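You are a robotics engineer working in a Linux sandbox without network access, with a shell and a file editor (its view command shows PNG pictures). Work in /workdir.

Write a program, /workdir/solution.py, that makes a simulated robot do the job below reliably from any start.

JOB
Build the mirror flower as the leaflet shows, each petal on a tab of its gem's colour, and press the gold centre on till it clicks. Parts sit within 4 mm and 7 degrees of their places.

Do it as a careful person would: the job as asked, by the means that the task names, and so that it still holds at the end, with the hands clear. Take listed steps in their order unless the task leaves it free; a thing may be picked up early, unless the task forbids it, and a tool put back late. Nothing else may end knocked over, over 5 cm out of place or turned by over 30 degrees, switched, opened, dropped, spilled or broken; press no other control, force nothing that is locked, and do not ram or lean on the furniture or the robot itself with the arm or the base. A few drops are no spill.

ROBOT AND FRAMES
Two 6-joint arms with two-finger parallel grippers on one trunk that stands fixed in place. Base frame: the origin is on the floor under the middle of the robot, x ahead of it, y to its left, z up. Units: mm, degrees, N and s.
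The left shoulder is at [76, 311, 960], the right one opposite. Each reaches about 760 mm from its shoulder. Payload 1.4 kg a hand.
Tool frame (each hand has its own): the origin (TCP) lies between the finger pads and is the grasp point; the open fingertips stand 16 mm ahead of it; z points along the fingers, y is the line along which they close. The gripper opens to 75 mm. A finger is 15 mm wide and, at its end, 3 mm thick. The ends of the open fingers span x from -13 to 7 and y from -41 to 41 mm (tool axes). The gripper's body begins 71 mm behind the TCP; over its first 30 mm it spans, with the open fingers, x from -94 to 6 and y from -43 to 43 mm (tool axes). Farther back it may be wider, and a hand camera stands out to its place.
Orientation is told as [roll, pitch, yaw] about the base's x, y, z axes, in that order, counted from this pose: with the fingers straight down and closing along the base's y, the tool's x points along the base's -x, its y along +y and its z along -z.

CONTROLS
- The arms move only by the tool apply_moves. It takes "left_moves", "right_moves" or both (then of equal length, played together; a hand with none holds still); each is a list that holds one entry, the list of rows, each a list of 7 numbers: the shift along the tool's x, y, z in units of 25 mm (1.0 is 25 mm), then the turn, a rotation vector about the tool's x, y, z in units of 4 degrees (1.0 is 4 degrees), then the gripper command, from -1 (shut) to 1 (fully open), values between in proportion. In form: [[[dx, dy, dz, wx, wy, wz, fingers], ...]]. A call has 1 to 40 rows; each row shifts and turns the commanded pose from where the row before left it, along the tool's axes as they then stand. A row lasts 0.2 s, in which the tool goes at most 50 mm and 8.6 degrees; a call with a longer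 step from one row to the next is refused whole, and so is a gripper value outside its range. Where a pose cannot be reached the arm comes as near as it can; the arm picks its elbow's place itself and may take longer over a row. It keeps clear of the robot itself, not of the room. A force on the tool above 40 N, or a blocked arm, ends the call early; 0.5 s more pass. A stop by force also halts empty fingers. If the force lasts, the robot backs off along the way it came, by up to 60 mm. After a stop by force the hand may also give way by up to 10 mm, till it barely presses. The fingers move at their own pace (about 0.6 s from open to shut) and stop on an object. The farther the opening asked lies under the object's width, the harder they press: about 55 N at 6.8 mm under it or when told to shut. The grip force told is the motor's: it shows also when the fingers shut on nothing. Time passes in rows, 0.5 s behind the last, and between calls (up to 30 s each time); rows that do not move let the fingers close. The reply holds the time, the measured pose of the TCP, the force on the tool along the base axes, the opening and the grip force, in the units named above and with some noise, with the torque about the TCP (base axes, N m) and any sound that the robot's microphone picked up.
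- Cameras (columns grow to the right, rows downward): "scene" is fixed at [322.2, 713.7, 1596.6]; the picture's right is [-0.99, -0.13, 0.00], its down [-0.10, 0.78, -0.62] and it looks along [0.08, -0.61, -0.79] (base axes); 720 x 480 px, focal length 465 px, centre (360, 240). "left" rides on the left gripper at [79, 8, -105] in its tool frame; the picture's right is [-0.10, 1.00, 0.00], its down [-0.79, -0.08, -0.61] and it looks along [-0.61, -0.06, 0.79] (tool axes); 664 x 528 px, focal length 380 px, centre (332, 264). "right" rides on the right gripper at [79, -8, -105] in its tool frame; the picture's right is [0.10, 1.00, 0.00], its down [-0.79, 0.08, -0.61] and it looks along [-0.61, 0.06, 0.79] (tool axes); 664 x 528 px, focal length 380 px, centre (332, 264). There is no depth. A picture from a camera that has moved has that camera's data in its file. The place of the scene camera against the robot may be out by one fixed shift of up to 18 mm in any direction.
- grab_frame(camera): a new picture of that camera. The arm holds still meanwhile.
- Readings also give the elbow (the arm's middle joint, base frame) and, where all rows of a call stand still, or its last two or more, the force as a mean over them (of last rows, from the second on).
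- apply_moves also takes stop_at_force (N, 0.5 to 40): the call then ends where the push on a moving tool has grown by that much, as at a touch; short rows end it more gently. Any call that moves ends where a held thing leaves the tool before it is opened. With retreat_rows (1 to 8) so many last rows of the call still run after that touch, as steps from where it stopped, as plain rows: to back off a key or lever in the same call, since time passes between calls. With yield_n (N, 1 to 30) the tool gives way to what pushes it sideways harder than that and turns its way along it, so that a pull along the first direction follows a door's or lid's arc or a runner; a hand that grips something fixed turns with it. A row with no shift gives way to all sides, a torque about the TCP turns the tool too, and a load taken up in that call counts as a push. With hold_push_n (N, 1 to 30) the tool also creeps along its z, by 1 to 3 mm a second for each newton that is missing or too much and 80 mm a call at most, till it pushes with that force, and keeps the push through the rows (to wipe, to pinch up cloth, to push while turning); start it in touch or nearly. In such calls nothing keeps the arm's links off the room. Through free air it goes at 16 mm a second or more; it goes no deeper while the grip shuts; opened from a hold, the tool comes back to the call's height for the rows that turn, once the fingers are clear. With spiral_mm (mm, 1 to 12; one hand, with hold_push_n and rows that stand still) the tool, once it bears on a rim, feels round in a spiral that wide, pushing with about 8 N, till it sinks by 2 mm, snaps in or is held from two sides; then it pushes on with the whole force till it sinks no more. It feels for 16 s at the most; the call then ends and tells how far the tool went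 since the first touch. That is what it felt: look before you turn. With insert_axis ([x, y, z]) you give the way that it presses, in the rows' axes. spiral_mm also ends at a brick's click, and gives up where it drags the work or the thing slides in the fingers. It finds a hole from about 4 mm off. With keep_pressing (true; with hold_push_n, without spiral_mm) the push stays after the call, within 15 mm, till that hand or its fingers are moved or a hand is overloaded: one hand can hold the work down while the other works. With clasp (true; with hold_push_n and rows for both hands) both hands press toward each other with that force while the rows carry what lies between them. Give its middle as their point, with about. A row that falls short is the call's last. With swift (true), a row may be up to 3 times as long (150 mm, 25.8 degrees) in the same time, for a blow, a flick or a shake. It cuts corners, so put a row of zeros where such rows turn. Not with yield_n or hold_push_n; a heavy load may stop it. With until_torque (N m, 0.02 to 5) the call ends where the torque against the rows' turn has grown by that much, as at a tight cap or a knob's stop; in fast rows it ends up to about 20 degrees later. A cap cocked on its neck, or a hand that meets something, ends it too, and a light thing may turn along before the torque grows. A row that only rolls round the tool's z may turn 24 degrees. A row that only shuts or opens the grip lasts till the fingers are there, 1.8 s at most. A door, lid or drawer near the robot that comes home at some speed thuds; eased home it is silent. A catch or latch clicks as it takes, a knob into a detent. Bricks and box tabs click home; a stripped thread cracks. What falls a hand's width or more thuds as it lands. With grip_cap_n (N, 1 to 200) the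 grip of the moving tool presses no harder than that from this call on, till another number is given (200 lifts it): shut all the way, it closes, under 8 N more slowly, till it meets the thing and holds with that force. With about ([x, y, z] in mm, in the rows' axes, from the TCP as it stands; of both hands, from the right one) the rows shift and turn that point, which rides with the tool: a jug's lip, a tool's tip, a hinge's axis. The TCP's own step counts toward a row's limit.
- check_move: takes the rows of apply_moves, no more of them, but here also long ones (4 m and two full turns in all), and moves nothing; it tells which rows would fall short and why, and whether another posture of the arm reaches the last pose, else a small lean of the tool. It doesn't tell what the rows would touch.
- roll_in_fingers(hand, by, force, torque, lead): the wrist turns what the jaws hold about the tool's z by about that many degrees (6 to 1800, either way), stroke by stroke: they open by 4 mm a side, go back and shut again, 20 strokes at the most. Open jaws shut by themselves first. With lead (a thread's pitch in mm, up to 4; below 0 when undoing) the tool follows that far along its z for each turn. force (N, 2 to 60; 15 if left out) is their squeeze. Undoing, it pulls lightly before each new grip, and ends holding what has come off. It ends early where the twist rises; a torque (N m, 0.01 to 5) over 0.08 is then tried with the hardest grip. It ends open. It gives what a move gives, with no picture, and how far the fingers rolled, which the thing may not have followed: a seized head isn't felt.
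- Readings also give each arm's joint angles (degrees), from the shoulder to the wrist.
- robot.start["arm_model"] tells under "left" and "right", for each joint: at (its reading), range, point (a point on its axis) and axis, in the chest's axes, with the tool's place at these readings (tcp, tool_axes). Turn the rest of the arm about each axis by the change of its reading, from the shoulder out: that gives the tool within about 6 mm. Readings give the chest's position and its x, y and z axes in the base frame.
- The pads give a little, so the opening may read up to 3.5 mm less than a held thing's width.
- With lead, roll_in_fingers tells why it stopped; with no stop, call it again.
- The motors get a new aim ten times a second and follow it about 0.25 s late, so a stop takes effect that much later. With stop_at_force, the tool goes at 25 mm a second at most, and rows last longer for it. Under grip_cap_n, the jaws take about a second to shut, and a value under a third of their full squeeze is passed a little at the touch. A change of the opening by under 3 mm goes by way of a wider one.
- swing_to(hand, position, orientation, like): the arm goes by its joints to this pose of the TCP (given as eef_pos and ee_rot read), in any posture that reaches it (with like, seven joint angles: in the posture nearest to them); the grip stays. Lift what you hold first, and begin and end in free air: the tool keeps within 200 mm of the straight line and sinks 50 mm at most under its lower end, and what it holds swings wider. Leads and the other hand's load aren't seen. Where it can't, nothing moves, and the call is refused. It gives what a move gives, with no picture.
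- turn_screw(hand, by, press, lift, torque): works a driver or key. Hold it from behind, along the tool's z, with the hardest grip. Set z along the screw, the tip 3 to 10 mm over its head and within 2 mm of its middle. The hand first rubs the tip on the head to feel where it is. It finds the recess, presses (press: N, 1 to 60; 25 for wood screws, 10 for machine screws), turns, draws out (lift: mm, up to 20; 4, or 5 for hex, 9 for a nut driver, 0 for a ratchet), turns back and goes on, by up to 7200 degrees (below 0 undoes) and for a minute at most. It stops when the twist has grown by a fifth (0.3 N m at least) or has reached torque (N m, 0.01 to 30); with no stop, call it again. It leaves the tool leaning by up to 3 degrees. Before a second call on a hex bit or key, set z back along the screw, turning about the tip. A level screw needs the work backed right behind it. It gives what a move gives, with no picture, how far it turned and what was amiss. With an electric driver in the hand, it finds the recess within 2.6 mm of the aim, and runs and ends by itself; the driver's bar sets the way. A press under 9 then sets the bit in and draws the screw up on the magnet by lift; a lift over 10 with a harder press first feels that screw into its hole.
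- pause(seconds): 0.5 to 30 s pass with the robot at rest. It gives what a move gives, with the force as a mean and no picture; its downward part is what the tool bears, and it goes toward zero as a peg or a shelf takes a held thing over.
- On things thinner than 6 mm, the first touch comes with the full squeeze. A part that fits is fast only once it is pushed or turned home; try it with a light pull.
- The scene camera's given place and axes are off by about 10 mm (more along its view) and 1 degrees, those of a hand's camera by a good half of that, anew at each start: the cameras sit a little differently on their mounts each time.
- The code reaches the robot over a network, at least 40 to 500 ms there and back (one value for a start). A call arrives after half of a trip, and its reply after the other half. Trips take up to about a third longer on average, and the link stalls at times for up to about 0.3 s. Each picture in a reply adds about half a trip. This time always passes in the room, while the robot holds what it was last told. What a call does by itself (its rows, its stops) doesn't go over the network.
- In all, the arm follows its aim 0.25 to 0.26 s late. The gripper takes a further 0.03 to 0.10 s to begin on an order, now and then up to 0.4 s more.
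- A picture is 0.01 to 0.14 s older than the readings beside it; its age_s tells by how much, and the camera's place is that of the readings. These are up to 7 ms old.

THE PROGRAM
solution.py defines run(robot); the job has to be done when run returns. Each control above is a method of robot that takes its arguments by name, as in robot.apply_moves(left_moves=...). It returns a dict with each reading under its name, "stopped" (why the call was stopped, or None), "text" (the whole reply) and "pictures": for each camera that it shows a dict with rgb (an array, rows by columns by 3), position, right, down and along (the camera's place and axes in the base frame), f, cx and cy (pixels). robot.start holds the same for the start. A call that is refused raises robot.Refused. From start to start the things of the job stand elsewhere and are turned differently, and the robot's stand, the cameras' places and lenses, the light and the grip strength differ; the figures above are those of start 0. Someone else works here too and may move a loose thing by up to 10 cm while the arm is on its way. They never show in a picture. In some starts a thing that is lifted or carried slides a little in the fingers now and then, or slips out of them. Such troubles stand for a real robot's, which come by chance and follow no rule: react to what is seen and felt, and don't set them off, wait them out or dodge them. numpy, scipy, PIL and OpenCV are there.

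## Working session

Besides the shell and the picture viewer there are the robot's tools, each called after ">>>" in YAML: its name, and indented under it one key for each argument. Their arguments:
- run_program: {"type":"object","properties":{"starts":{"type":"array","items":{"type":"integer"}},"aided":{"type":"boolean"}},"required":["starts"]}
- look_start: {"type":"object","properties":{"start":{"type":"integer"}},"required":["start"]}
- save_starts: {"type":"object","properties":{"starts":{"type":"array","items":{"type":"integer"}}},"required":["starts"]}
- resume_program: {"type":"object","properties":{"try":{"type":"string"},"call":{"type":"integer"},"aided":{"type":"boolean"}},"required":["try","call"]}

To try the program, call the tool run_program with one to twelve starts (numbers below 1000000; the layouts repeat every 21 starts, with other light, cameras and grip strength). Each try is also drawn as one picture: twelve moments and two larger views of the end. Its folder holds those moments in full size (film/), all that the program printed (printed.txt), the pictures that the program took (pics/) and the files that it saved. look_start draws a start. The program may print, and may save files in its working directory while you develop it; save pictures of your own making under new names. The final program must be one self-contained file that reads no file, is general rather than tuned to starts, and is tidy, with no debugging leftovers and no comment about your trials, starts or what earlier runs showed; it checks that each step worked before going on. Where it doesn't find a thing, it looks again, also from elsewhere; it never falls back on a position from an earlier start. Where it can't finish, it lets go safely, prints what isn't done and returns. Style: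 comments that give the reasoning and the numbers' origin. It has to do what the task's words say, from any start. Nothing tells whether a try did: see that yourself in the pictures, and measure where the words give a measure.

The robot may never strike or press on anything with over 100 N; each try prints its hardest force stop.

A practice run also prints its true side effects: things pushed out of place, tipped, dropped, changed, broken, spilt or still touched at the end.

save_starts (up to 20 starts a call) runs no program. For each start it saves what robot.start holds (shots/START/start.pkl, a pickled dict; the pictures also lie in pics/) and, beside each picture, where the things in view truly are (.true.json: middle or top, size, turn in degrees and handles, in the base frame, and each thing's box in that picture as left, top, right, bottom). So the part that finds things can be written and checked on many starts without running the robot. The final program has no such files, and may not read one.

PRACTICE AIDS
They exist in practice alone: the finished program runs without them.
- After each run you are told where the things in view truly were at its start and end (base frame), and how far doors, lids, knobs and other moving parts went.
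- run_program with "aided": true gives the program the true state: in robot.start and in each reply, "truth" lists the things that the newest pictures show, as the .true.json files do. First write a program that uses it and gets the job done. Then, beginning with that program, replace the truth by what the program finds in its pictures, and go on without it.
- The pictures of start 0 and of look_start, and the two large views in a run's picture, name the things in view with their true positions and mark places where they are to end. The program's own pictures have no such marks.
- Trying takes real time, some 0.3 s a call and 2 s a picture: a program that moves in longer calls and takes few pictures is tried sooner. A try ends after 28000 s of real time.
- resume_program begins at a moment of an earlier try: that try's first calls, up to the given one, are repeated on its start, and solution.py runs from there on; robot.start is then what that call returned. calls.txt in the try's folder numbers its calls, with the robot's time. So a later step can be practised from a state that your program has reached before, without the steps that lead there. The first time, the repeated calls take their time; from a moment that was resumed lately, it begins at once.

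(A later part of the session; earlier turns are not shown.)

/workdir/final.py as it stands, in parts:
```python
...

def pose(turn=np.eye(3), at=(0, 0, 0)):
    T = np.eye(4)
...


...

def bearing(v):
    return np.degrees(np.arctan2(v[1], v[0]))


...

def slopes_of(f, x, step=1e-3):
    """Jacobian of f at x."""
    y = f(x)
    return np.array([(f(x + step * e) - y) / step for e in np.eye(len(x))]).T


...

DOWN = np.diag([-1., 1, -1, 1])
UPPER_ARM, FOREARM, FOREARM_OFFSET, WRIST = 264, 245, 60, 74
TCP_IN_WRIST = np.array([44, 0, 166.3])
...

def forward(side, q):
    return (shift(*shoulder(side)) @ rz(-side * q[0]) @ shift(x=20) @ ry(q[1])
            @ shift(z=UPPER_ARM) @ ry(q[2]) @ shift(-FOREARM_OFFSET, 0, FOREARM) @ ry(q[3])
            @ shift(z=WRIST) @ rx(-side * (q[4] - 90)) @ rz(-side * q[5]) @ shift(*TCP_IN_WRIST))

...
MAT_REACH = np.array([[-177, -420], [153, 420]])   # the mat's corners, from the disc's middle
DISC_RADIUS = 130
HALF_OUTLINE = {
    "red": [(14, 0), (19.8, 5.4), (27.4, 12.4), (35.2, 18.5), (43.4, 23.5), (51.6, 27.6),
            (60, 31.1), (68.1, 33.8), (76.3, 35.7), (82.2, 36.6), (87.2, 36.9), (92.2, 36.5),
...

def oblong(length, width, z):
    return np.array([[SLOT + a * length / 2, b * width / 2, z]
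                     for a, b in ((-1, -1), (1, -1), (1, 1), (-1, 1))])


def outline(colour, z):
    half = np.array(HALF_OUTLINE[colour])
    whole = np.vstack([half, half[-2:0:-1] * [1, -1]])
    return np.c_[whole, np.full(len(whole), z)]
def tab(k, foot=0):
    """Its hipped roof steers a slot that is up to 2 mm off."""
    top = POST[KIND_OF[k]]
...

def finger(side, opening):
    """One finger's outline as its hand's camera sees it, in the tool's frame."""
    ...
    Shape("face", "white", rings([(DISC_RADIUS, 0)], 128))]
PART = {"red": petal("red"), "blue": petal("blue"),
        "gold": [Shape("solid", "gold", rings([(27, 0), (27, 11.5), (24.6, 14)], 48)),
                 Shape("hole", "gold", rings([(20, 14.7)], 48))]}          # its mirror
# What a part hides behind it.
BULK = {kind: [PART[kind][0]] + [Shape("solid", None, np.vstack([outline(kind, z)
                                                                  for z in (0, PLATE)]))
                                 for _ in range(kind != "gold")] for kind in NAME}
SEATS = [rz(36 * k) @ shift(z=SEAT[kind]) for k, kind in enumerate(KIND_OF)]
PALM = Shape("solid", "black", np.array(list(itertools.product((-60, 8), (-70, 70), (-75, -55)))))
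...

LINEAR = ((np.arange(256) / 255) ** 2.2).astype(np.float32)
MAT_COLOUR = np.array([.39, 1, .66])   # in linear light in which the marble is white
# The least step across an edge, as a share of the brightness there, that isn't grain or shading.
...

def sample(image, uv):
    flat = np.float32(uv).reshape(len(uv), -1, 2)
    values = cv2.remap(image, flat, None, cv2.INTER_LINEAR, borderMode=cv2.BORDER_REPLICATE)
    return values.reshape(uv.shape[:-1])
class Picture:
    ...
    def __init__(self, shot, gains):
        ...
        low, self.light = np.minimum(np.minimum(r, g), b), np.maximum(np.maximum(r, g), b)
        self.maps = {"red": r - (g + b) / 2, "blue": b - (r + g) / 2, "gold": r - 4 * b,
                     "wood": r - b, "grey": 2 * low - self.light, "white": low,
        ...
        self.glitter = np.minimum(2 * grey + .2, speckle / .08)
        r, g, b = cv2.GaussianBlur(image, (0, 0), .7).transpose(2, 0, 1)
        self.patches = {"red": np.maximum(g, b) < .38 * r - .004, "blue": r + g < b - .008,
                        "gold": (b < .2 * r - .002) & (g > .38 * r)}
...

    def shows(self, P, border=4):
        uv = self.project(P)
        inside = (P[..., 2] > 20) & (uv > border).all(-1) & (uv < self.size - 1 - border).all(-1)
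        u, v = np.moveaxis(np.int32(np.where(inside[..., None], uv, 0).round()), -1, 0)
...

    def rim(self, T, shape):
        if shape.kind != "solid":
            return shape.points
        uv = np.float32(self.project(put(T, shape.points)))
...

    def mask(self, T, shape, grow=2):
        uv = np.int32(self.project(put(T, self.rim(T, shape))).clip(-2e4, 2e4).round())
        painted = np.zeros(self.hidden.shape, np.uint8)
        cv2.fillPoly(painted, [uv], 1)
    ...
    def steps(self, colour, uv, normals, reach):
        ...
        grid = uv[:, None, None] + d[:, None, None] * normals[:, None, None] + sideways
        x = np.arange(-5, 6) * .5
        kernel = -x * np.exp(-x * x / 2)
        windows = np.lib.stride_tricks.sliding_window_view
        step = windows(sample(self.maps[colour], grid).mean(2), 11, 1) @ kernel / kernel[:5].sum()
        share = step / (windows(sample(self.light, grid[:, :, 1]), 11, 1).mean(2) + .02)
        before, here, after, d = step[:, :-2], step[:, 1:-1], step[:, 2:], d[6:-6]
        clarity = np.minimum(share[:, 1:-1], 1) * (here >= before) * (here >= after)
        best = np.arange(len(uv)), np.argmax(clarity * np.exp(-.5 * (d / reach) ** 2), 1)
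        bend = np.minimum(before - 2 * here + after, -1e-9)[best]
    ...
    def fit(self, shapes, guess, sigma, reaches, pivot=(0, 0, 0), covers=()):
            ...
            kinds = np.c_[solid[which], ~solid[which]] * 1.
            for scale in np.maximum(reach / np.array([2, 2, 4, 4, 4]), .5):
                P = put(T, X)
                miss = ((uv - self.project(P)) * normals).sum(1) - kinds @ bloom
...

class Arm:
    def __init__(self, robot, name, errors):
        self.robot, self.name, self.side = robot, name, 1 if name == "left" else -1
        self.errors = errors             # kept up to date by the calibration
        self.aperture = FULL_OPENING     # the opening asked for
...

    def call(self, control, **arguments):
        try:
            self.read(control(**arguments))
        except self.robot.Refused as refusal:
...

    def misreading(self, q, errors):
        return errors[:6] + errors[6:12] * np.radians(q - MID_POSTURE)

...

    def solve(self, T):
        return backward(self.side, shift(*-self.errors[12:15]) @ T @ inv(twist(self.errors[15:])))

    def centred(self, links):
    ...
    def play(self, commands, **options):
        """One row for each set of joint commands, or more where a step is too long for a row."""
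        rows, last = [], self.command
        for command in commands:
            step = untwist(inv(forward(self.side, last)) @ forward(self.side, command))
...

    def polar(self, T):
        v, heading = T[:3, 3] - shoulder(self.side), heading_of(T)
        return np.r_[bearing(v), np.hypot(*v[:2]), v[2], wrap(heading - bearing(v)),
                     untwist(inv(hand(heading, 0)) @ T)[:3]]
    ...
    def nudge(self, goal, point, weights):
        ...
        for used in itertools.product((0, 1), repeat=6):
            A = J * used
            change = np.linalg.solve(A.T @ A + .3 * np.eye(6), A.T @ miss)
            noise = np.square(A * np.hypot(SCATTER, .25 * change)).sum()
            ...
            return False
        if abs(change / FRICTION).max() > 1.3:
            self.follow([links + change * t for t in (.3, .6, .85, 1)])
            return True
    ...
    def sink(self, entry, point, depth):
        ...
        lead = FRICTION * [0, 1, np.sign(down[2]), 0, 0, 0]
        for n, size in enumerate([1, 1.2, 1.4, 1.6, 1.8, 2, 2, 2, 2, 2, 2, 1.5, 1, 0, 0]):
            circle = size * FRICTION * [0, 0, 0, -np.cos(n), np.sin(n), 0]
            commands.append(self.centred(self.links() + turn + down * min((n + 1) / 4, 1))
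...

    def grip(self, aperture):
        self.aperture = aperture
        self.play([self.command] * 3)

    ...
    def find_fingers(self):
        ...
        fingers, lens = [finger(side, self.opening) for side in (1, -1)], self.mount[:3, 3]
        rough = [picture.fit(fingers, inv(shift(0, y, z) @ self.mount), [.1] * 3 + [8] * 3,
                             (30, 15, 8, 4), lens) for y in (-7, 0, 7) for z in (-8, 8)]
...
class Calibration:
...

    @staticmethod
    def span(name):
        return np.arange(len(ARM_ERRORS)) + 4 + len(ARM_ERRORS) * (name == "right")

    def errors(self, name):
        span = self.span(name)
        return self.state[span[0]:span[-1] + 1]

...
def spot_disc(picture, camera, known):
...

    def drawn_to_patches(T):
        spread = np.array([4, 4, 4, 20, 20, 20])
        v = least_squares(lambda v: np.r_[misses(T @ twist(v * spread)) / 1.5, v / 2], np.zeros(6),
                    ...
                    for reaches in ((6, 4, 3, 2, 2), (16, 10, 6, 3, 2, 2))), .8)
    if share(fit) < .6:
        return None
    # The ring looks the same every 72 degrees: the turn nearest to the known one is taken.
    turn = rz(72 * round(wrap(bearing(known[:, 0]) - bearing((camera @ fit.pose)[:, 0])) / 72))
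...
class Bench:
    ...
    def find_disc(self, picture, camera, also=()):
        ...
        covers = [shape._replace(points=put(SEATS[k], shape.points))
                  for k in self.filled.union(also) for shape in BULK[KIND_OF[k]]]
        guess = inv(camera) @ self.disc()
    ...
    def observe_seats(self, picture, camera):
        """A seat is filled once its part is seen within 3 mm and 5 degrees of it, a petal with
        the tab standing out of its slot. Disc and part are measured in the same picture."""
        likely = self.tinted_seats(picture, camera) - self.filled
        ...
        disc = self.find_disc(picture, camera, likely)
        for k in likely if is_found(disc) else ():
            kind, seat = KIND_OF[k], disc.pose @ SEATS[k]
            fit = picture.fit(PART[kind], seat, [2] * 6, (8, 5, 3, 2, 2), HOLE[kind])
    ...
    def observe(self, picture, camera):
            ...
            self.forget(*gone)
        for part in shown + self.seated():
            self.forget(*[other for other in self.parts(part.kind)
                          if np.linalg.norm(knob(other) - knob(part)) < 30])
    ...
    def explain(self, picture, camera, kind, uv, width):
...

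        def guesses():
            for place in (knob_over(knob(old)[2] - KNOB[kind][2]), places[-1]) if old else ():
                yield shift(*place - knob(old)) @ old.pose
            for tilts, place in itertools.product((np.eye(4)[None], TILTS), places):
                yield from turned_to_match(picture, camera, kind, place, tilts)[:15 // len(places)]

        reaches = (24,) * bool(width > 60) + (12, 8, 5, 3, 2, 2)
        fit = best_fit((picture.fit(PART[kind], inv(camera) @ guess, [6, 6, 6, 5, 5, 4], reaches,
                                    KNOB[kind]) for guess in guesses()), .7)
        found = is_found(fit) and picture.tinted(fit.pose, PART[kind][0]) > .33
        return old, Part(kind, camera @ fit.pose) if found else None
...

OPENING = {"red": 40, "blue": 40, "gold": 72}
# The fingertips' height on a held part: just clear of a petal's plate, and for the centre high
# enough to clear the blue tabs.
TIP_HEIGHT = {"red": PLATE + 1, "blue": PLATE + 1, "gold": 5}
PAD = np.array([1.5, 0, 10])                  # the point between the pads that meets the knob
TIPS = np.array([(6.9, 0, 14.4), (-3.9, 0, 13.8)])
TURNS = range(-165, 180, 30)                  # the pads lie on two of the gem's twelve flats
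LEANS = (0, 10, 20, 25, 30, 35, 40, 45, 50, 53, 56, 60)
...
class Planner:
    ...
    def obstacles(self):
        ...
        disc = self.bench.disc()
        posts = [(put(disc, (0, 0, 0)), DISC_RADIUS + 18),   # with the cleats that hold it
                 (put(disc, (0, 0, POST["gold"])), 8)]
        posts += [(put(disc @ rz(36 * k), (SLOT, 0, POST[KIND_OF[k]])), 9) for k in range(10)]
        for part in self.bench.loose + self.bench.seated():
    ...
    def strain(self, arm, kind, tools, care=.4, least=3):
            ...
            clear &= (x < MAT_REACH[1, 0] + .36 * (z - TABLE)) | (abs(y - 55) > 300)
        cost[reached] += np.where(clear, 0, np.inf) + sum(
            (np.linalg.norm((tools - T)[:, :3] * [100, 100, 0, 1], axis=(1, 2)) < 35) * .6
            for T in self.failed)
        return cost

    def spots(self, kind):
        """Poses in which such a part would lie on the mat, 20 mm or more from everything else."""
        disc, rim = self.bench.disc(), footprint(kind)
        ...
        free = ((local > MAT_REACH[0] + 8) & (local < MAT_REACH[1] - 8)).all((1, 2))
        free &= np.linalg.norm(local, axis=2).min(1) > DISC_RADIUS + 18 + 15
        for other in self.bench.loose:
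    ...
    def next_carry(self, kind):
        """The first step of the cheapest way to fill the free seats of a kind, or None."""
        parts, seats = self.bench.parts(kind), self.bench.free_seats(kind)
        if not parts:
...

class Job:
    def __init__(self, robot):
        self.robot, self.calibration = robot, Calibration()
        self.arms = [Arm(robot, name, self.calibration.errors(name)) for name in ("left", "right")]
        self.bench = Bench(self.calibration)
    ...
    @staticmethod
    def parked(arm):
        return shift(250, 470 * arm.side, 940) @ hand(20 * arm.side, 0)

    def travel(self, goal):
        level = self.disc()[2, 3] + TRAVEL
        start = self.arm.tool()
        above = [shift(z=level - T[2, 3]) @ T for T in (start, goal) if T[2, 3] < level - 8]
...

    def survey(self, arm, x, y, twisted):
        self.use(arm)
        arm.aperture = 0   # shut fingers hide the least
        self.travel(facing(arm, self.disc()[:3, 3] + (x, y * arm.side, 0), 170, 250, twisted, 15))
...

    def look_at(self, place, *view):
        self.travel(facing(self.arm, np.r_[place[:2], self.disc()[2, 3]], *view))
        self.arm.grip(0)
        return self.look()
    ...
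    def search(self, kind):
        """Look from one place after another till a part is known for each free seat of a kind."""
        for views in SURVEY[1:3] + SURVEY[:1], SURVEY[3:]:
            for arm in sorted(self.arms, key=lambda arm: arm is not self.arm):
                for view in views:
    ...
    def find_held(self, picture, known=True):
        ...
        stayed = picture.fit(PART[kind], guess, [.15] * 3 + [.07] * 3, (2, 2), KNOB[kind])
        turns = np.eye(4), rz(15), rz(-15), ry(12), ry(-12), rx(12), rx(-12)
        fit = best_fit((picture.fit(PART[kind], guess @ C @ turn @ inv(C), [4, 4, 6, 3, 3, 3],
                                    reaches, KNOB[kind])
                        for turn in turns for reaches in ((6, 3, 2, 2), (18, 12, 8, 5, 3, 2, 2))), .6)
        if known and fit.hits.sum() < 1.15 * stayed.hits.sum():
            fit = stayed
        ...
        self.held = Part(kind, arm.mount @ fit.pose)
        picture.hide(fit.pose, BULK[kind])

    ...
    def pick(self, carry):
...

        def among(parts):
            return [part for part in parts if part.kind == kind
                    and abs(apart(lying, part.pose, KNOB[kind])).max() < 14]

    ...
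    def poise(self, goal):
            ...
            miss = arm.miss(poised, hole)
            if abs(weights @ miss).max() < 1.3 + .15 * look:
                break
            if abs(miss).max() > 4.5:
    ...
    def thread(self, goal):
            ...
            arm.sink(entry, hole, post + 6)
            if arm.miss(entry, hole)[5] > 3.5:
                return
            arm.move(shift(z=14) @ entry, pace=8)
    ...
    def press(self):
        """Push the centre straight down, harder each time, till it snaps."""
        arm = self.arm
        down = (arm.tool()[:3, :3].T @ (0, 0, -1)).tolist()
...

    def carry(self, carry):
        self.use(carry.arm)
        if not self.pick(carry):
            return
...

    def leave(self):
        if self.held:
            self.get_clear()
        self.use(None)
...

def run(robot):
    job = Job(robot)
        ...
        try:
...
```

View /workdir/start0/pics/000_scene.png

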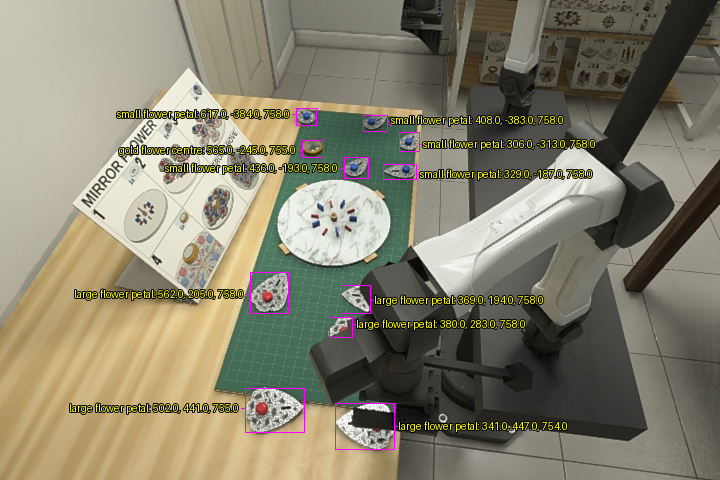

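```bash
cd /workdir; cp final.py final_before_polish.py; python3 - <<'EOF'
f='final.py'
s=open(f).read()
def sub(a,b):
    global s
    assert s.count(a)==1,(a,s.count(a));s=s.replace(a,b)

# geometry
sub('''def pose(turn=np.eye(3), at=(0, 0, 0)):''','''def pose(turn=np.eye(3), at=(0, 0, 0)):''')
sub('''def bearing(v):
''','''def bearing(v):
    """A vector's direction about the vertical."""
''')
sub('''def slopes_of(f, x, step=1e-3):
    """Jacobian of f at x."""
''','''def jacobian(f, x, step=1e-3):
''')
s=s.replace('slopes_of(','jacobian(')
sub('''def forward(side, q):
''','''def forward(side, q):
    """The tool's pose for these joint angles."""
''')
sub('''DOWN = np.diag([-1., 1, -1, 1])
''','''DOWN = np.diag([-1., 1, -1, 1])   # the tool's pose from which its orientation is told
''')
sub('''def oblong(length, width, z):
''','''def oblong(length, width, z):
    """A rectangle about the middle of a slot or tab."""
''')
sub('''def outline(colour, z):
''','''def outline(colour, z):
    """A petal's rim at a height over its underside."""
''')
sub('''    """Its hipped roof steers a slot that is up to 2 mm off."""''','''    """The tab of seat k, from a height up. Its hipped roof steers a slot that is 2 mm off."""''')
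sub('''def finger(side, opening):''','''def bulk(kind):
    """The solids of a part, which hide what is behind them."""
    if kind == "gold":
        return PART[kind][:1]
    plate = np.vstack([outline(kind, 0), outline(kind, PLATE)])
    return [PART[kind][0], Shape("solid", None, plate)]


def finger(side, opening):''')
sub('''# What a part hides behind it.
BULK = {kind: [PART[kind][0]] + [Shape("solid", None, np.vstack([outline(kind, z)
                                                                  for z in (0, PLATE)]))
                                 for _ in range(kind != "gold")] for kind in NAME}
''','')
s=s.replace('BULK[KIND_OF[k]]','bulk(KIND_OF[k])').replace('BULK[kind]','bulk(kind)')
sub('''PART = {"red": petal("red"), "blue": petal("blue"),''','''# The first shape of a part is its knob.
PART = {"red": petal("red"), "blue": petal("blue"),''')

# vision
sub('''LINEAR = ((np.arange(256) / 255) ** 2.2).astype(np.float32)
''','''LINEAR = ((np.arange(256) / 255) ** 2.2).astype(np.float32)   # undoes the cameras' gamma
''')
sub('''def sample(image, uv):
''','''def sample(image, uv):
    """An image's values between its pixels."""
''')
sub('''        self.maps = {"red"''','''        # Each map is high on its colour and low on what that colour may lie against.
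        self.maps = {"red"''')
sub('''        r, g, b = cv2.GaussianBlur(image, (0, 0), .7).transpose(2, 0, 1)
        self.patches''','''        # Ratios of the channels hold in light and shade; the small offsets keep out dark grain.
        r, g, b = cv2.GaussianBlur(image, (0, 0), .7).transpose(2, 0, 1)
        self.patches''')
sub('''    def shows(self, P, border=4):
''','''    def shows(self, P, border=4):
        """Which of these points are in view, and not behind the fingers or what they hold."""
''')
sub('''    def rim(self, T, shape):
''','''    def rim(self, T, shape):
        """The points of a shape that form its outline in the picture."""
''')
sub('''    def mask(self, T, shape, grow=2):
''','''    def mask(self, T, shape, grow=2):
        """The pixels that a shape covers, and a margin around them."""
''')
sub('''        x = np.arange(-5, 6) * .5
        kernel = -x * np.exp(-x * x / 2)
''','''        x = np.arange(-5, 6) * .5
        kernel = -x * np.exp(-x * x / 2)   # the slope of an edge that is blurred by one pixel
''')
sub('''        share = step / (windows(''','''        contrast = step / (windows(''')
sub('''np.minimum(share[:, 1:-1], 1)''','''np.minimum(contrast[:, 1:-1], 1)''')
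sub('''        best = np.arange(len(uv)), np.argmax(''','''        # The clearest peak wins, a near one sooner than a far one; a parabola places it finely.
        best = np.arange(len(uv)), np.argmax(''')
sub('''            for scale in np.maximum(reach / np.array([2, 2, 4, 4, 4]), .5):
''','''            # Gauss-Newton steps, in which edges more than `scale` pixels off count ever less.
            for scale in np.maximum(reach / np.array([2, 2, 4, 4, 4]), .5):
''')

# arm
sub('''class Arm:
    def __init__''','''class Arm:
    """`q` holds the joints' readings and `command` the angles last asked of them."""

    def __init__''')
sub('''    def call(self, control, **arguments):
''','''    def call(self, control, **arguments):
        """Every move goes through here, so that none falls short unnoticed."""
''')
sub('''    def misreading(self, q, errors):
''','''    @staticmethod
    def misreading(q, errors):
''')
sub('''    def solve(self, T):
''','''    def solve(self, T):
        """The link angles that truly bring the fingers to a pose."""
''')
sub('''        """One row for each set of joint commands, or more where a step is too long for a row."""
''','''        """One row for each set of joint commands, or more where a step is too long for a row.
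        The robot takes 40 rows a call, of 8.6 degrees and 50 mm at most, in units of 4 and 25."""
''')
sub('''    def polar(self, T):
''','''    def polar(self, T):
        """A pose as bearing, distance and height from the shoulder, the hand's twist and lean."""
''')
sub('''            A = J * used
            change''','''            A = J * used
            change''')
sub('''        if abs(change / FRICTION).max() > 1.3:
''','''        if abs(change / FRICTION).max() > 1.3:   # too far for a pulse
''')
sub('''        for n, size in enumerate([1, 1.2, 1.4, 1.6, 1.8, 2, 2, 2, 2, 2, 2, 1.5, 1, 0, 0]):
''','''        for n, size in enumerate([1, 1.2, 1.4, 1.6, 1.8, 2, 2, 2, 2, 2, 2, 1.5, 1, 0, 0]):
''')
sub('''    def grip(self, aperture):
''','''    def grip(self, aperture):
        """Three rows give the fingers the 0.6 s that they need."""
''')
sub('''        rough = [picture.fit(fingers''','''        rough = [picture.fit(fingers''')
sub('''    def span(name):
''','''    def span(name):
        """Where an arm's errors stand in the state, after the disc's place and turn."""
''')
sub('''    def errors(self, name):
''','''    def errors(self, name):
        """A view into the state, which follows it as it changes."""
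''')

# bench
sub('''    def drawn_to_patches(T):
''','''    def drawn_to_patches(T):
''')
sub('''    if share(fit) < .6:
        return None
    # The ring''','''    if share(fit) < .6:   # with its tabs on the wrong patches, less than half of it would fit
        return None
    # The ring''')
sub('''        for part in shown + self.seated():
''','''        for part in shown + self.seated():   # two knobs can't be that close: it is the same part
''')
sub('''        """A seat is filled once its part is seen within 3 mm and 5 degrees of it, a petal with
        the tab standing out of its slot. Disc and part are measured in the same picture."""''',
'''        """A seat is filled once its part is seen within 3 mm and 5 degrees of it (the job allows
        4 and 7), a petal with the tab standing out of its slot. Disc and part are measured in
        the same picture."""''')
sub('''        def guesses():
            for place in (knob_over(knob(old)[2] - KNOB[kind][2]), places[-1]) if old else ():
                yield shift(*place - knob(old)) @ old.pose
''','''        def guesses():
            """The likeliest first: turned as it was known, then lying flat, then tilted."""
            if old:
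                for place in knob_over(knob(old)[2] - KNOB[kind][2]), places[-1]:
                    yield shift(*place - knob(old)) @ old.pose
''')
sub('''        reaches = (24,) * bool(width > 60) + (12, 8, 5, 3, 2, 2)
''','''        reaches = (24, 12, 8, 5, 3, 2, 2) if width > 60 else (12, 8, 5, 3, 2, 2)
''')
sub('''        found = is_found(fit) and picture.tinted''','''        # Of the centre, only the rim around its mirror is gold: some 0.4 of its face.
        found = is_found(fit) and picture.tinted''')
sub('''        for k in likely if is_found(disc) else ():
''','''        if not is_found(disc):
            return
        for k in likely:
''')

# plan
sub('''OPENING = {"red": 40, "blue": 40, "gold": 72}
''','''OPENING = {"red": 40, "blue": 40, "gold": 72}   # leaves 10 mm on each side of the knob
''')
sub('''TIPS = np.array([(6.9, 0, 14.4), (-3.9, 0, 13.8)])
''','''TIPS = np.array([(6.9, 0, 14.4), (-3.9, 0, 13.8)])   # the corners of a finger's end
''')
sub('''PAD = np.array([1.5, 0, 10])                  # the point''','''PAD = np.array([1.5, 0, 10])   # the point''')
sub('''TURNS = range(-165, 180, 30)                  # the pads''','''TURNS = range(-165, 180, 30)   # the pads''')
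sub('''        cost[reached] += np.where(clear, 0, np.inf) + sum(
            (np.linalg.norm((tools - T)[:, :3] * [100, 100, 0, 1], axis=(1, 2)) < 35) * .6
            for T in self.failed)
''','''        cost[reached] += np.where(clear, 0, np.inf)
        # Another grip is preferred to one within 35 mm or 15 degrees of a grip that went wrong.
        for T in self.failed:
            distance = np.linalg.norm((tools - T)[:, :3] * [100, 100, 0, 1], axis=(1, 2))
            cost[reached] += .6 * (distance < 35)
''')
sub('''DISC_RADIUS = 130
''','''DISC_RADIUS = 130
CLEATS = 18                                # how far these stand out around the disc
''')
sub('''        posts = [(put(disc, (0, 0, 0)), DISC_RADIUS + 18),   # with the cleats that hold it
                 (put(disc, (0, 0, POST["gold"])), 8)]
''','''        posts = [(disc[:3, 3], DISC_RADIUS + CLEATS), (put(disc, (0, 0, POST["gold"])), 8)]
''')
sub('''> DISC_RADIUS + 18 + 15''','''> DISC_RADIUS + CLEATS + 15''')
sub('''would lie on the mat, 20 mm or more from everything else."""''','''would lie on the mat, 15 mm or more from everything else."""''')
sub('''        """The first step of the cheapest way to fill the free seats of a kind, or None."""
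''','''        """The first step of the cheapest way to fill the free seats of a kind, or None. An easy
        carry costs 1, so a strain of more than that is worth setting a part down for."""
''')

# job
sub('''class Job:
    def __init__''','''class Job:
    """The steps, each with its check. A step that doesn't work out raises Trouble."""

    def __init__''')
sub('''    def parked(arm):
''','''    def parked(arm):
        """Beside the mat's near corner and well above it, out of the other arm's way."""
''')
sub('''    def travel(self, goal):
''','''    def travel(self, goal):
        """Up, across and down."""
''')
sub('''    def survey(self, arm, x, y, twisted):
''','''    def survey(self, arm, x, y, twisted):
        """Look at a wide stretch of the mat from high up."""
''')
sub('''    def look_at(self, place, *view):
''','''    def look_at(self, place, *view):
        """Look at a place from near by; returns the loose parts that show."""
''')
sub('''        for views in SURVEY[1:3] + SURVEY[:1], SURVEY[3:]:
''','''        for views in SURVEY[1:3] + SURVEY[:1], SURVEY[3:]:   # the wide views first, on both sides
''')
sub('''        turns = np.eye(4), rz(15), rz(-15), ry(12), ry(-12), rx(12), rx(-12)
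        fit = best_fit((picture.fit(PART[kind], guess @ C @ turn @ inv(C), [4, 4, 6, 3, 3, 3],
                                    reaches, KNOB[kind])
                        for turn in turns for reaches in ((6, 3, 2, 2), (18, 12, 8, 5, 3, 2, 2))), .6)
''','''        turns = np.eye(4), rz(15), rz(-15), ry(12), ry(-12), rx(12), rx(-12)
        trials = itertools.product(turns, ((6, 3, 2, 2), (18, 12, 8, 5, 3, 2, 2)))
        fit = best_fit((picture.fit(PART[kind], guess @ C @ turn @ inv(C), [4, 4, 6, 3, 3, 3],
                                    reaches, KNOB[kind]) for turn, reaches in trials), .6)
''')
s=s.replace('trials = itertools','searches = itertools').replace('reaches in trials','reaches in searches')
sub('''        def among(parts):
''','''        def among(parts):
            """Within 14 mm and degrees it is the same part, and the planned grip still does."""
''')
sub('''            if abs(weights @ miss).max() < 1.3 + .15 * look:
''','''            if abs(weights @ miss).max() < 1.3 + .15 * look:   # each nudge has its own scatter
''')
sub('''            if arm.miss(entry, hole)[5] > 3.5:
''','''            if arm.miss(entry, hole)[5] > 3.5:   # a part that sits on top of its post stays higher
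''')
sub('''        """Push the centre straight down, harder each time, till it snaps."""
''','''        """Unless it has snapped on already, push the centre straight down till it does: harder
        each time, but well short of the 40 N at which the robot stops."""
''')
sub('''    def carry(self, carry):
''','''    def carry(self, carry):
        """Bring one part to a spot on the mat, or to its seat and see that it sits there."""
''')
sub('''    def leave(self):
''','''    def leave(self):
        """End with open, empty hands, clear of the flower."""
''')
sub('''def run(robot):
    job = Job(robot)
    for step in job.work, lambda: job.insist(job.leave):
        try:
            step()
        except Trouble as trouble:
            print("Gave up:", trouble)
''','''def run(robot):
    job = Job(robot)
    for step in job.work, lambda: job.insist(job.leave):
        try:
            step()
        except Exception as reason:   # whatever ends the work, the hands still have to get clear
            print("Gave up:", reason)
''')
# two blank lines before each section's banner
import re
s=re.sub(r'\n+(# -{93}\n# [A-Z])',r'\n\n\n\1',s)
open(f,'w').write(s)
EOF
awk 'length>100{print FILENAME": "FNR": "length}' final.py; python3 -m py_compile final.py; wc final.py; sed -n 1,30p final.py; grep -n -B3 -A5 "^# The job" final.py
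```

```text
 1490  9776 74054 final.py
"""Build the mirror flower in the leaflet's order: five large petals on the red tabs, five small
ones on the blue tabs, then the gold centre, pressed on till it snaps.

A slot has under half a millimetre of play on its tab, and the soft arms lie millimetres and
degrees off their readings. So everything is measured with the hand cameras:

1. Each camera is placed on its hand by its view of the fingers. A few views of the disc then
   give the disc's pose and the errors of that arm.
2. The loose parts are found by their coloured knobs, and each is found again from just above
   before it is gripped, since someone may have moved it.
3. The held part and the tabs are measured in one picture, and the arm is nudged till the hole
   stands over its post. Then the part is lowered and let go.
4. A seat counts as filled only once a picture shows its part there.
"""
import itertools
from collections import namedtuple

import cv2
import numpy as np
from scipy.optimize import least_squares, linear_sum_assignment
from scipy.spatial.transform import Rotation


# ---------------------------------------------------------------------------------------------
# Poses are 4 x 4 matrices in mm; a twist is a turn vector in degrees and then a shift.
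# ---------------------------------------------------------------------------------------------


def pose(turn=np.eye(3), at=(0, 0, 0)):
    T = np.eye(4)
1123-
1124-
1125-# ---------------------------------------------------------------------------------------------
1126:# The job.
1127-# ---------------------------------------------------------------------------------------------
1128-
1129-TRAVEL = 75   # the tool's height over the disc on its way: a held part clears the peg by 30 mm
1130-CARRIES = 20  # the most for one kind of part: five seats, each with a new grip and two mishaps
1131-# Views of the disc that set the joints far apart: distance, height, twist and lean of the hand.
```

```bash
cd /workdir; cat > src/dev2.py <<'EOF'


# ---- development wrapper (not part of the final program) ----
import pickle, time, traceback
np.set_printoptions(precision=2, suppress=True, linewidth=200)
def _bare(o):
    return {**o, "pictures": {c: {k: v for k, v in p.items() if k != "rgb"} for c, p in (o.get("pictures") or {}).items()}}
class _Logged:
    def __init__(s, robot):
        s._r = robot; s.start = robot.start; s.Refused = robot.Refused
        if not {"left", "right"} <= set(s.start.get("pictures") or {}) or "left_eef_pos" not in s.start:
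            s.start = {**robot.pause(seconds=.5), "pictures": {c: robot.grab_frame(camera=c)["pictures"][c] for c in ("left", "right")}}
        s.log = [("start", {}, _bare(s.start))]
    def __getattr__(s, name):
        def call(**kw):
            try: o = getattr(s._r, name)(**kw)
            except s.Refused as e:
                s.log.append((name, kw, {"refused": str(e)})); raise
            s.log.append((name, kw, _bare(o))); return o
        return call
NOTES = []
def note(tag, **kw):
    NOTES.append((tag, len(_R.log) - 1 if "_R" in globals() else 0, kw))
def _hook(cls, name, before=None, after=None):
    plain = getattr(cls, name)
    def f(*a, **k):
        if before: before(*a, **k)
        try: r = plain(*a, **k)
        except Trouble: raise
        except Exception: traceback.print_exc(file=__import__("sys").stdout); raise
        if after: after(r, *a, **k)
        return r
    setattr(cls, name, f)
_FITS = []
_best = best_fit
def best_fit(fits, enough):
    _FITS[:] = [_best(fits, enough)]; return _FITS[0]
def _blob(r, b, picture, camera, kind, uv, width):
    if _FITS:
        fit = _FITS[0]; at = picture.on_level(camera, uv[None], b.disc()[2, 3] + MAT + KNOB[kind][2])[0]
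        note("blob", kind=kind, at=at, fit=tuple(fit), knob=share(fit, 0), tint=picture.tinted(fit.pose, PART[kind][0]), slope=slope(camera @ fit.pose), z=(camera @ fit.pose @ shift(*KNOB[kind]))[2, 3] - b.disc()[2, 3], far=gap(shift(*at), b.disc()))
_hook(Bench, "explain", lambda *a: _FITS.clear(), _blob)
_hook(Bench, "find_disc", None, lambda fit, b, p, camera, *a: note("find_disc", fit=tuple(fit), change=untwist(inv(b.disc()) @ camera @ fit.pose)))
_hook(Job, "look", None, lambda shown, j: note("look", shown=[tuple(p) for p in shown], camera=j.arm.camera(), disc=j.disc(), mount=j.arm.mount, gains=j.arm.gains, filled=set(j.bench.filled)))
_hook(Job, "learn_disc", None, lambda ok, j: note("disc", ok=ok))
_hook(Job, "find_held", None, lambda r, j, *a, **k: note("held", kind=j.held.kind, fit=tuple(_FITS[0]), held=j.held.pose, mount=j.arm.mount))
_hook(Job, "carry", lambda j, c: note("carry", text=f"{c.arm.name} {c.part.kind} {knob(c.part)} -> {c.seat} turn {wrap(heading_of(c.grasp)):.0f} lean {180 - slope(c.grasp):.0f} tilt {slope(c.goal):.0f}/{slope(c.part.pose):.0f}"))
_hook(Job, "pick", None, lambda ok, j, c: note("pick", ok=ok))
_hook(Job, "inspect", None, lambda r, j: note("inspect", filled=set(j.bench.filled)))
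_hook(Job, "work")
_hook(Job, "leave")
_hook(Arm, "sink", None, lambda r, arm, entry, point, depth: note("sunk", went=arm.miss(entry, point)))
_main = run
def run(robot):
    global _R
    _R = _Logged(robot); t = time.time()
    try: _main(_R)
    except Exception: traceback.print_exc(file=__import__("sys").stdout)
    finally:
        print("calls", len(_R.log), "real", round(time.time() - t), "cpu", round(time.process_time()))
        with open("log.pkl", "wb") as f: pickle.dump((_R.log, NOTES), f)
EOF
cat final.py src/dev2.py > solution.py; python3 -m py_compile solution.py; sed -n 283,296p runs/017_start73/calls.txt | cut -c1-200; cat t_plan.py | head -40
```

```text
283 597.2 s apply_moves
284 598.7 s apply_moves
285 600.8 s apply_moves
286 601.6 s swing_to
287 602.5 s apply_moves
288 608.6 s apply_moves
289 609.8 s apply_moves
290 609.8 s grab_frame
291 617.5 s apply_moves
292 617.6 s grab_frame
293 627.1 s apply_moves
294 628.7 s apply_moves
295 628.7 s grab_frame
296 635.3 s apply_moves
exec(open('solution.py').read());exec(open('dbg.py').read())
import json
class R: pass
DISCS={**{k:(467,0) for k in(0,8,19)},**{k:(467,50) for k in(1,3,9,11)},**{k:(467,-50) for k in(2,12,13,16,18)},**{k:(517,-100) for k in(4,7,10)},5:(517,50),6:(517,50),14:(617,-50),15:(467,-100),17:(417,0)}
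for n in map(int,sys.argv[1:]) if sys.argv[1:] else range(20):
    r=R();r.start=pickle.load(open(f'shots/{n}/start.pkl','rb'))
    cal=Calibration();cal.state[:4]=[*DISCS[n],758,0]
    arms=[Arm(r,k,cal.errors(k)) for k in('left','right')];b=Bench(cal);pl=Planner(arms,b)
    seen={}
    for f in glob.glob(f'shots/{n}/pics/*.true.json'):
        for t in json.load(open(f))['things']: seen[tuple(t['centre'])]=t
    for t in seen.values():
        k={'large':'red','small':'blue','gold':'gold'}.get(t['name'].split()[0])
        if k: b.loose.append(Part(k,shift(*t['centre'][:2],748)@rz(t['yaw']+90)@shift(x=-{'red':65.5,'blue':55.3,'gold':0}[k])))
    if n==7: b.loose=[Part(p.kind,shift(675,-409,749)@ry(17)@rz(174+90)@shift(x=-55.3)) if abs(knob(p)[0]-675)<20 and p.kind=='blue' else p for p in b.loose]
    out=[];t0=time.time()
    for k in NAME:
        for it in range(20):
            if not b.parts(k): break
            c=pl.next_carry(k)
            if not c: out.append('NO '+k);break
            b.forget(c.part)
            lean=round(180-slope(c.grasp));turn=round(wrap(heading_of(c.grasp)))
            out.append(f"{c.arm.name[0].upper()}{'*' if c.seat is None else c.seat}({turn},{lean}{",T" if slope(c.goal)>1 else ""})")
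            if c.seat is None: b.loose.append(Part(k,b.disc()@c.goal))
            else: b.filled.add(c.seat)
        out.append('|')
    print(n,DISCS[n],len(b.filled),' '.join(out),round(time.time()-t0,1))
```

```bash
cd /workdir; timeout 560 python3 t_plan.py 2>&1 | cut -c1-260
```

```text
0 (467, 0) 11 L6(15,10) L4(75,0) L2(-75,10) L0(-15,30) L8(15,30) | R7(45,0) R9(45,20) R5(-75,20) R1(15,30) R3(-105,25) | R10(-75,20) | 5.8
1 (467, 50) 11 L2(-15,0) L4(-75,0) L6(75,0) L0(-15,25) L8(75,25) | R5(-45,0) L1(-45,20) R3(-45,30) R9(45,30) R*(15,0) R7(45,0) | R10(-165,20) | 5.2
2 (467, -50) 11 L4(75,10) L2(-45,20) L6(45,20) R8(-15,0) L0(-45,35) | R5(-45,0) R7(45,0) R1(-15,25) R3(-105,30) R9(135,25) | R10(-75,0) | 6.7
3 (467, 50) 11 L6(15,0) L2(-15,0) L4(75,0) L8(15,25) L0(-15,25) | R7(45,0) R5(-45,10) R3(-45,30) R9(45,30) L1(-105,25) | R10(-105,20) | 5.8
4 (517, -100) 11 L4(-75,0) L2(-75,30) L6(75,35) R0(45,35) R8(135,10) | R5(-45,0) R7(45,0) R3(-15,20) R9(75,20) R1(-15,30) | R10(165,35) | 5.1
5 (517, 50) 11 L4(-75,0) L6(75,10) L2(-45,20) L0(-15,35) L8(45,35) | R7(75,25) R5(-105,30) R9(75,35) R*(75,0) L1(-45,25) R*(-15,40) L3(-45,0) | R10(-165,30) | 8.5
6 (517, 50) 11 L4(-75,0) L6(75,10) L2(-45,20) L8(45,30) L0(-45,35) | R5(-75,25) R7(75,25) L1(-45,25) R*(-15,0) L3(-45,20) R9(75,35) | R10(-165,30) | 5.7
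7 (517, -100) 11 L4(105,25) L6(75,35) R0(45,35) R*(-75,25) R2(-45,25) L*(75,10) R8(45,20) | R7(45,0) R5(-45,0) R3(-15,20) R1(-15,30) R*(75,53) R9(45,20) | R10(105,0) | 7.2
8 (467, 0) 11 L2(-15,0) L6(15,10) L4(75,0) L0(-15,30) L8(15,30) | R7(45,0) R5(-45,0) R9(45,20) R3(-75,20) R1(15,30) | R10(75,20) | 5.6
9 (467, 50) 11 L2(-15,0) L4(-75,0) L6(75,0) L0(-15,25) L8(45,25) | L1(-45,20) R5(-75,20) R7(75,20) R9(75,25) R3(-45,30) | R10(-135,20) | 6.3
10 (517, -100) 11 L4(-75,0) L2(-75,30) R*(-75,20) R8(-15,0) L6(75,35) R0(45,35) | R7(45,0) R5(-45,0) R1(-15,30) R3(-105,30) R*(-135,40) R9(45,20) | R10(135,0) | 7.0
11 (467, 50) 10 L2(-15,0) L6(75,0) L4(-75,0) L0(-15,25) | R7(45,0) R5(-45,0) L1(-75,25) R9(45,30) R3(-105,35) | L10(-75,20) | 6.3
12 (467, -50) 11 L4(75,0) L2(-45,20) R8(-15,0) L6(75,30) L0(-45,35) | R5(-45,0) R7(45,0) R1(15,25) R3(-105,20) R9(105,20) | R10(15,0) | 4.9
13 (467, -50) 11 L4(75,0) L2(-45,20) L6(45,20) R8(-15,0) L*(-15,10) R0(15,25) | R5(-45,0) R9(15,20) R3(-75,20) R1(15,25) R7(-135,25) | R10(-165,20) | 4.5
14 (617, -50) 11 L2(-75,45) L4(-135,35) L6(105,40) R*(-165,40) L*(15,50) R0(45,45,T) R8(105,40) | R1(-15,40,T) R9(45,45) R*(15,53) R3(-75,40) R5(-105,25) R7(105,30) | R10(75,35) | 4.7
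15 (467, -100) 11 R8(-15,0) L4(75,20) L2(-75,25) R0(45,30) L6(105,25) | R3(15,0) R5(-45,0) R1(-15,20) R7(105,30) R9(105,30) | R10(-165,0) | 7.0
16 (467, -50) 11 L4(75,0) L2(-45,20) L6(45,20) R8(-15,0) L0(-45,35) | R7(45,0) R5(-45,0) R1(-15,25) R9(45,25) R3(-105,20) | R10(-105,25) | 6.5
17 (417, 0) 11 L6(15,0) L2(-75,0) L4(75,0) L0(-15,20) L8(15,20) | R5(-45,0) R7(45,0) R1(-15,20) R9(75,20) R3(-75,20) | R10(-105,0) | 4.9
18 (467, -50) 11 L4(75,0) L6(45,20) L2(-45,20) R8(-15,0) L0(-45,35) | R7(75,20) R1(-15,25) R5(-75,20) R3(-105,20) R9(105,25) | R10(15,0) | 6.3
19 (467, 0) 11 L6(15,10) L2(-75,10) L4(-75,0) L0(-45,30) L8(45,30) | R5(-45,0) R7(45,0) R9(45,20) R3(-75,20) R*(135,30) L1(-45,20) | R10(-165,20) | 6.7
```

>>> resume_program:
  try: "017_start73"
  call: 289

```text
start 73: the program ran to its end; ended at 2678 s after 1096 calls; force stops 0; side effects: none; picture: runs/018_start73/film.png
truly, at the start (base frame, mm): large flower petal middle [381.0, 301.0, 758.0], turned -70.0 degrees; large flower petal middle [431.0, 183.0, 758.0], turned -90.0 degrees; large flower petal middle [419.0, 94.0, 758.0], turned 90.0 degrees; large flower petal middle [579.0, 326.0, 757.0], turned -65.0 degrees; large flower petal middle [619.0, 172.0, 758.0], turned 139.0 degrees; small flower petal middle [392.0, -331.0, 758.0], turned -175.0 degrees; small flower petal middle [430.0, -434.0, 758.0], turned -90.0 degrees; small flower petal middle [518.0, -522.0, 758.0], turned -133.0 degrees; small flower petal middle [683.0, -486.0, 756.0], turned 45.0 degrees; small flower petal middle [621.0, -384.0, 758.0], turned 69.0 degrees; gold flower centre middle [564.0, -291.0, 755.0], turned 39.0 degrees
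truly, at the end (base frame, mm): large flower petal middle [463.0, -308.0, 758.0], turned 58.0 degrees; large flower petal middle [587.0, -101.0, 768.0], turned -91.0 degrees; large flower petal middle [540.0, -162.0, 768.0], turned -163.0 degrees; large flower petal middle [543.0, -37.0, 768.0], turned -20.0 degrees; large flower petal middle [467.0, -137.0, 768.0], turned 126.0 degrees; small flower petal middle [502.0, -152.0, 775.0], turned 161.0 degrees; small flower petal middle [565.0, -133.0, 775.0], turned -127.0 degrees; small flower petal middle [594.0, -55.0, 778.0], turned -65.0 degrees; small flower petal middle [439.0, -109.0, 775.0], turned 75.0 degrees; small flower petal middle [504.0, -46.0, 774.0], turned 16.0 degrees; gold flower centre middle [566.0, -290.0, 755.0], turned 39.0 degrees
Trouble: a large petal won't go over its post
Trouble: a large petal won't go over its post
Trouble: a large petal won't go over its post
Trouble: a large petal won't go over its post
Trouble: a large petal won't go over its post
Trouble: a large petal won't go over its post
Trouble: a large petal won't go over its post
Trouble: a large petal won't go over its post
Trouble: a large petal won't go over its post
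Trouble: a large petal won't go over its post
Trouble: a large petal won't go over its post
Trouble: a large petal won't go over its post
Trouble: a large petal won't go over its post
Trouble: a large petal won't go over its post
Trouble: a large petal won't go over its post
Trouble: a large petal won't go over its post
Gave up: 20 carries weren't enough
Not seen in place: 1 x large petal, 2 x small petal, 1 x gold centre
calls 1094 real 3939 cpu 244
```

```bash
cd /workdir; python3 - <<'EOF'
exec(open('solution.py').read());exec(open('dbg.py').read())
log,N=pickle.load(open('runs/018_start73/log.pkl','rb'))
n=0
for t,i,k in N:
    if t=='look' and n<3: print(i,'look',k['filled'],[(p[0],np.int32(knob(Part(*p))).tolist()) for p in k['shown']])
    if t=='carry':
        n+=1
        if n<7: print(i,k['text'])
EOF
```

```text
19 look {0, 8, 9, 7} [('gold', [575, -294, 760])]
37 look {0, 2, 3, 7, 8, 9} [('red', [451, -41, 767]), ('blue', [454, -123, 780]), ('blue', [577, -34, 788]), ('gold', [565, -263, 761])]
39 look {0, 2, 3, 7, 8, 9} [('blue', [570, -29, 799])]
41 look {0, 2, 3, 7, 8, 9} [('red', [448, -41, 767]), ('blue', [450, -124, 780]), ('blue', [577, -34, 789]), ('gold', [564, -260, 763])]
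43 look {0, 2, 3, 7, 8, 9} [('red', [451, -39, 768]), ('blue', [454, -122, 780]), ('blue', [575, -32, 789]), ('gold', [573, -276, 752])]
46 look {0, 2, 3, 7, 8, 9} [('red', [454, -135, 766])]
46 right red [451.51 -40.   768.08] -> 4 turn -135 lean 10 tilt 0/1
48 look {0, 2, 3, 7, 8, 9} [('red', [449, -39, 778]), ('blue', [450, -118, 793]), ('blue', [623, -37, 766])]
87 look {0, 2, 3, 7, 8, 9} [('red', [450, -288, 766]), ('red', [458, -138, 766]), ('blue', [571, -59, 797])]
87 right red [ 450.45 -288.23  766.03] -> 4 turn -135 lean 25 tilt 0/0
89 look {0, 2, 3, 7, 8, 9} [('red', [451, -288, 765]), ('red', [434, -202, 800]), ('gold', [581, -278, 755])]
116 look {0, 2, 3, 7, 8, 9} [('red', [450, -40, 778])]
119 look {0, 2, 3, 7, 8, 9} [('red', [450, -40, 778]), ('blue', [452, -117, 791]), ('blue', [585, -43, 786])]
122 look {0, 2, 3, 7, 8, 9} [('red', [450, -41, 778])]
122 right red [450.57 -41.72 778.72] -> 6 turn -135 lean 35 tilt 10/9
229 right red [ 451.84 -328.35  758.54] -> 4 turn -135 lean 20 tilt 0/1
272 right red [ 455.4  -289.45  755.33] -> 4 turn -135 lean 30 tilt 0/0
277 right red [ 444.08 -388.52  756.5 ] -> 4 turn -135 lean 30 tilt 0/0
```

View /workdir/runs/018_start73/film.png

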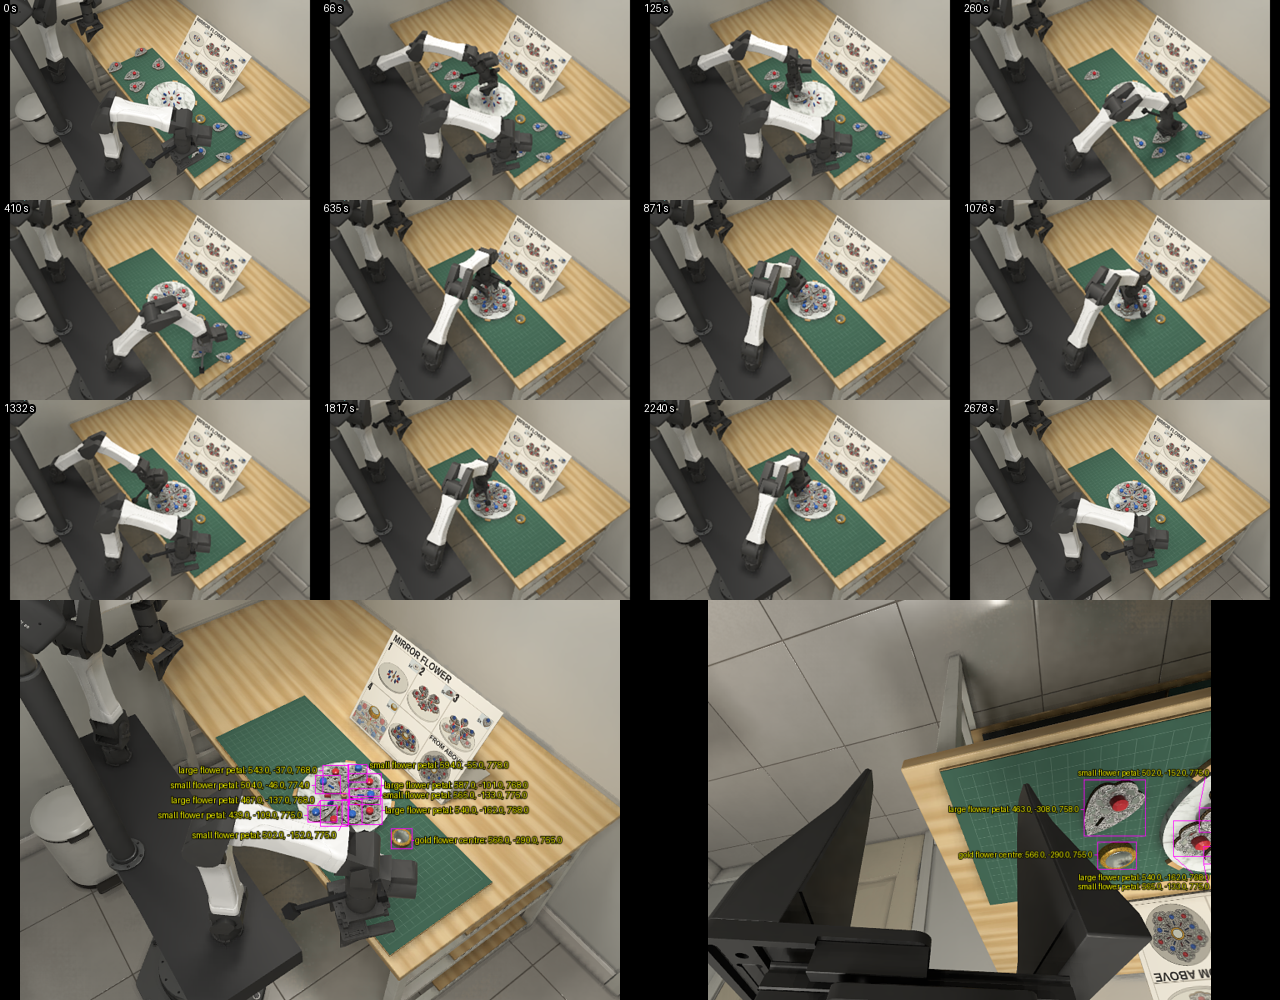

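```bash
cd /workdir; cat final.py src/dev2.py > solution.py; cat >> solution.py <<'EOF'
CARRIES = 5
_hook(Job, "work", lambda j: j.bench.filled.update({0, 1, 2, 3, 4, 6, 7, 8, 9}))
EOF
python3 -m py_compile solution.py
```

```text
(no output)
```

>>> resume_program:
  try: "017_start73"
  call: 289

```text
start 73: the program ran to its end; ended at 928 s after 152 calls; force stops 0; side effects: none; picture: runs/019_start73/film.png
truly, at the start (base frame, mm): large flower petal middle [381.0, 301.0, 758.0], turned -70.0 degrees; large flower petal middle [431.0, 183.0, 758.0], turned -90.0 degrees; large flower petal middle [419.0, 94.0, 758.0], turned 90.0 degrees; large flower petal middle [579.0, 326.0, 757.0], turned -65.0 degrees; large flower petal middle [619.0, 172.0, 758.0], turned 139.0 degrees; small flower petal middle [392.0, -331.0, 758.0], turned -175.0 degrees; small flower petal middle [430.0, -434.0, 758.0], turned -90.0 degrees; small flower petal middle [518.0, -522.0, 758.0], turned -133.0 degrees; small flower petal middle [683.0, -486.0, 756.0], turned 45.0 degrees; small flower petal middle [621.0, -384.0, 758.0], turned 69.0 degrees; gold flower centre middle [564.0, -291.0, 755.0], turned 39.0 degrees
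truly, at the end (base frame, mm): large flower petal middle [463.0, -60.0, 768.0], turned 54.0 degrees; large flower petal middle [582.0, -98.0, 768.0], turned -89.0 degrees; large flower petal middle [537.0, -161.0, 768.0], turned -162.0 degrees; large flower petal middle [536.0, -36.0, 768.0], turned -17.0 degrees; large flower petal middle [463.0, -137.0, 768.0], turned 124.0 degrees; small flower petal middle [499.0, -151.0, 775.0], turned 160.0 degrees; small flower petal middle [561.0, -131.0, 775.0], turned -125.0 degrees; small flower petal middle [559.0, -82.0, 800.0], turned -45.0 degrees; small flower petal middle [461.0, -99.0, 775.0], turned 91.0 degrees; small flower petal middle [500.0, -46.0, 775.0], turned 17.0 degrees; gold flower centre middle [516.0, -99.0, 780.0], turned 69.0 degrees
Trouble: a small petal won't go over its post
Not seen in place: 1 x small petal
calls 150 real 350 cpu 43
```

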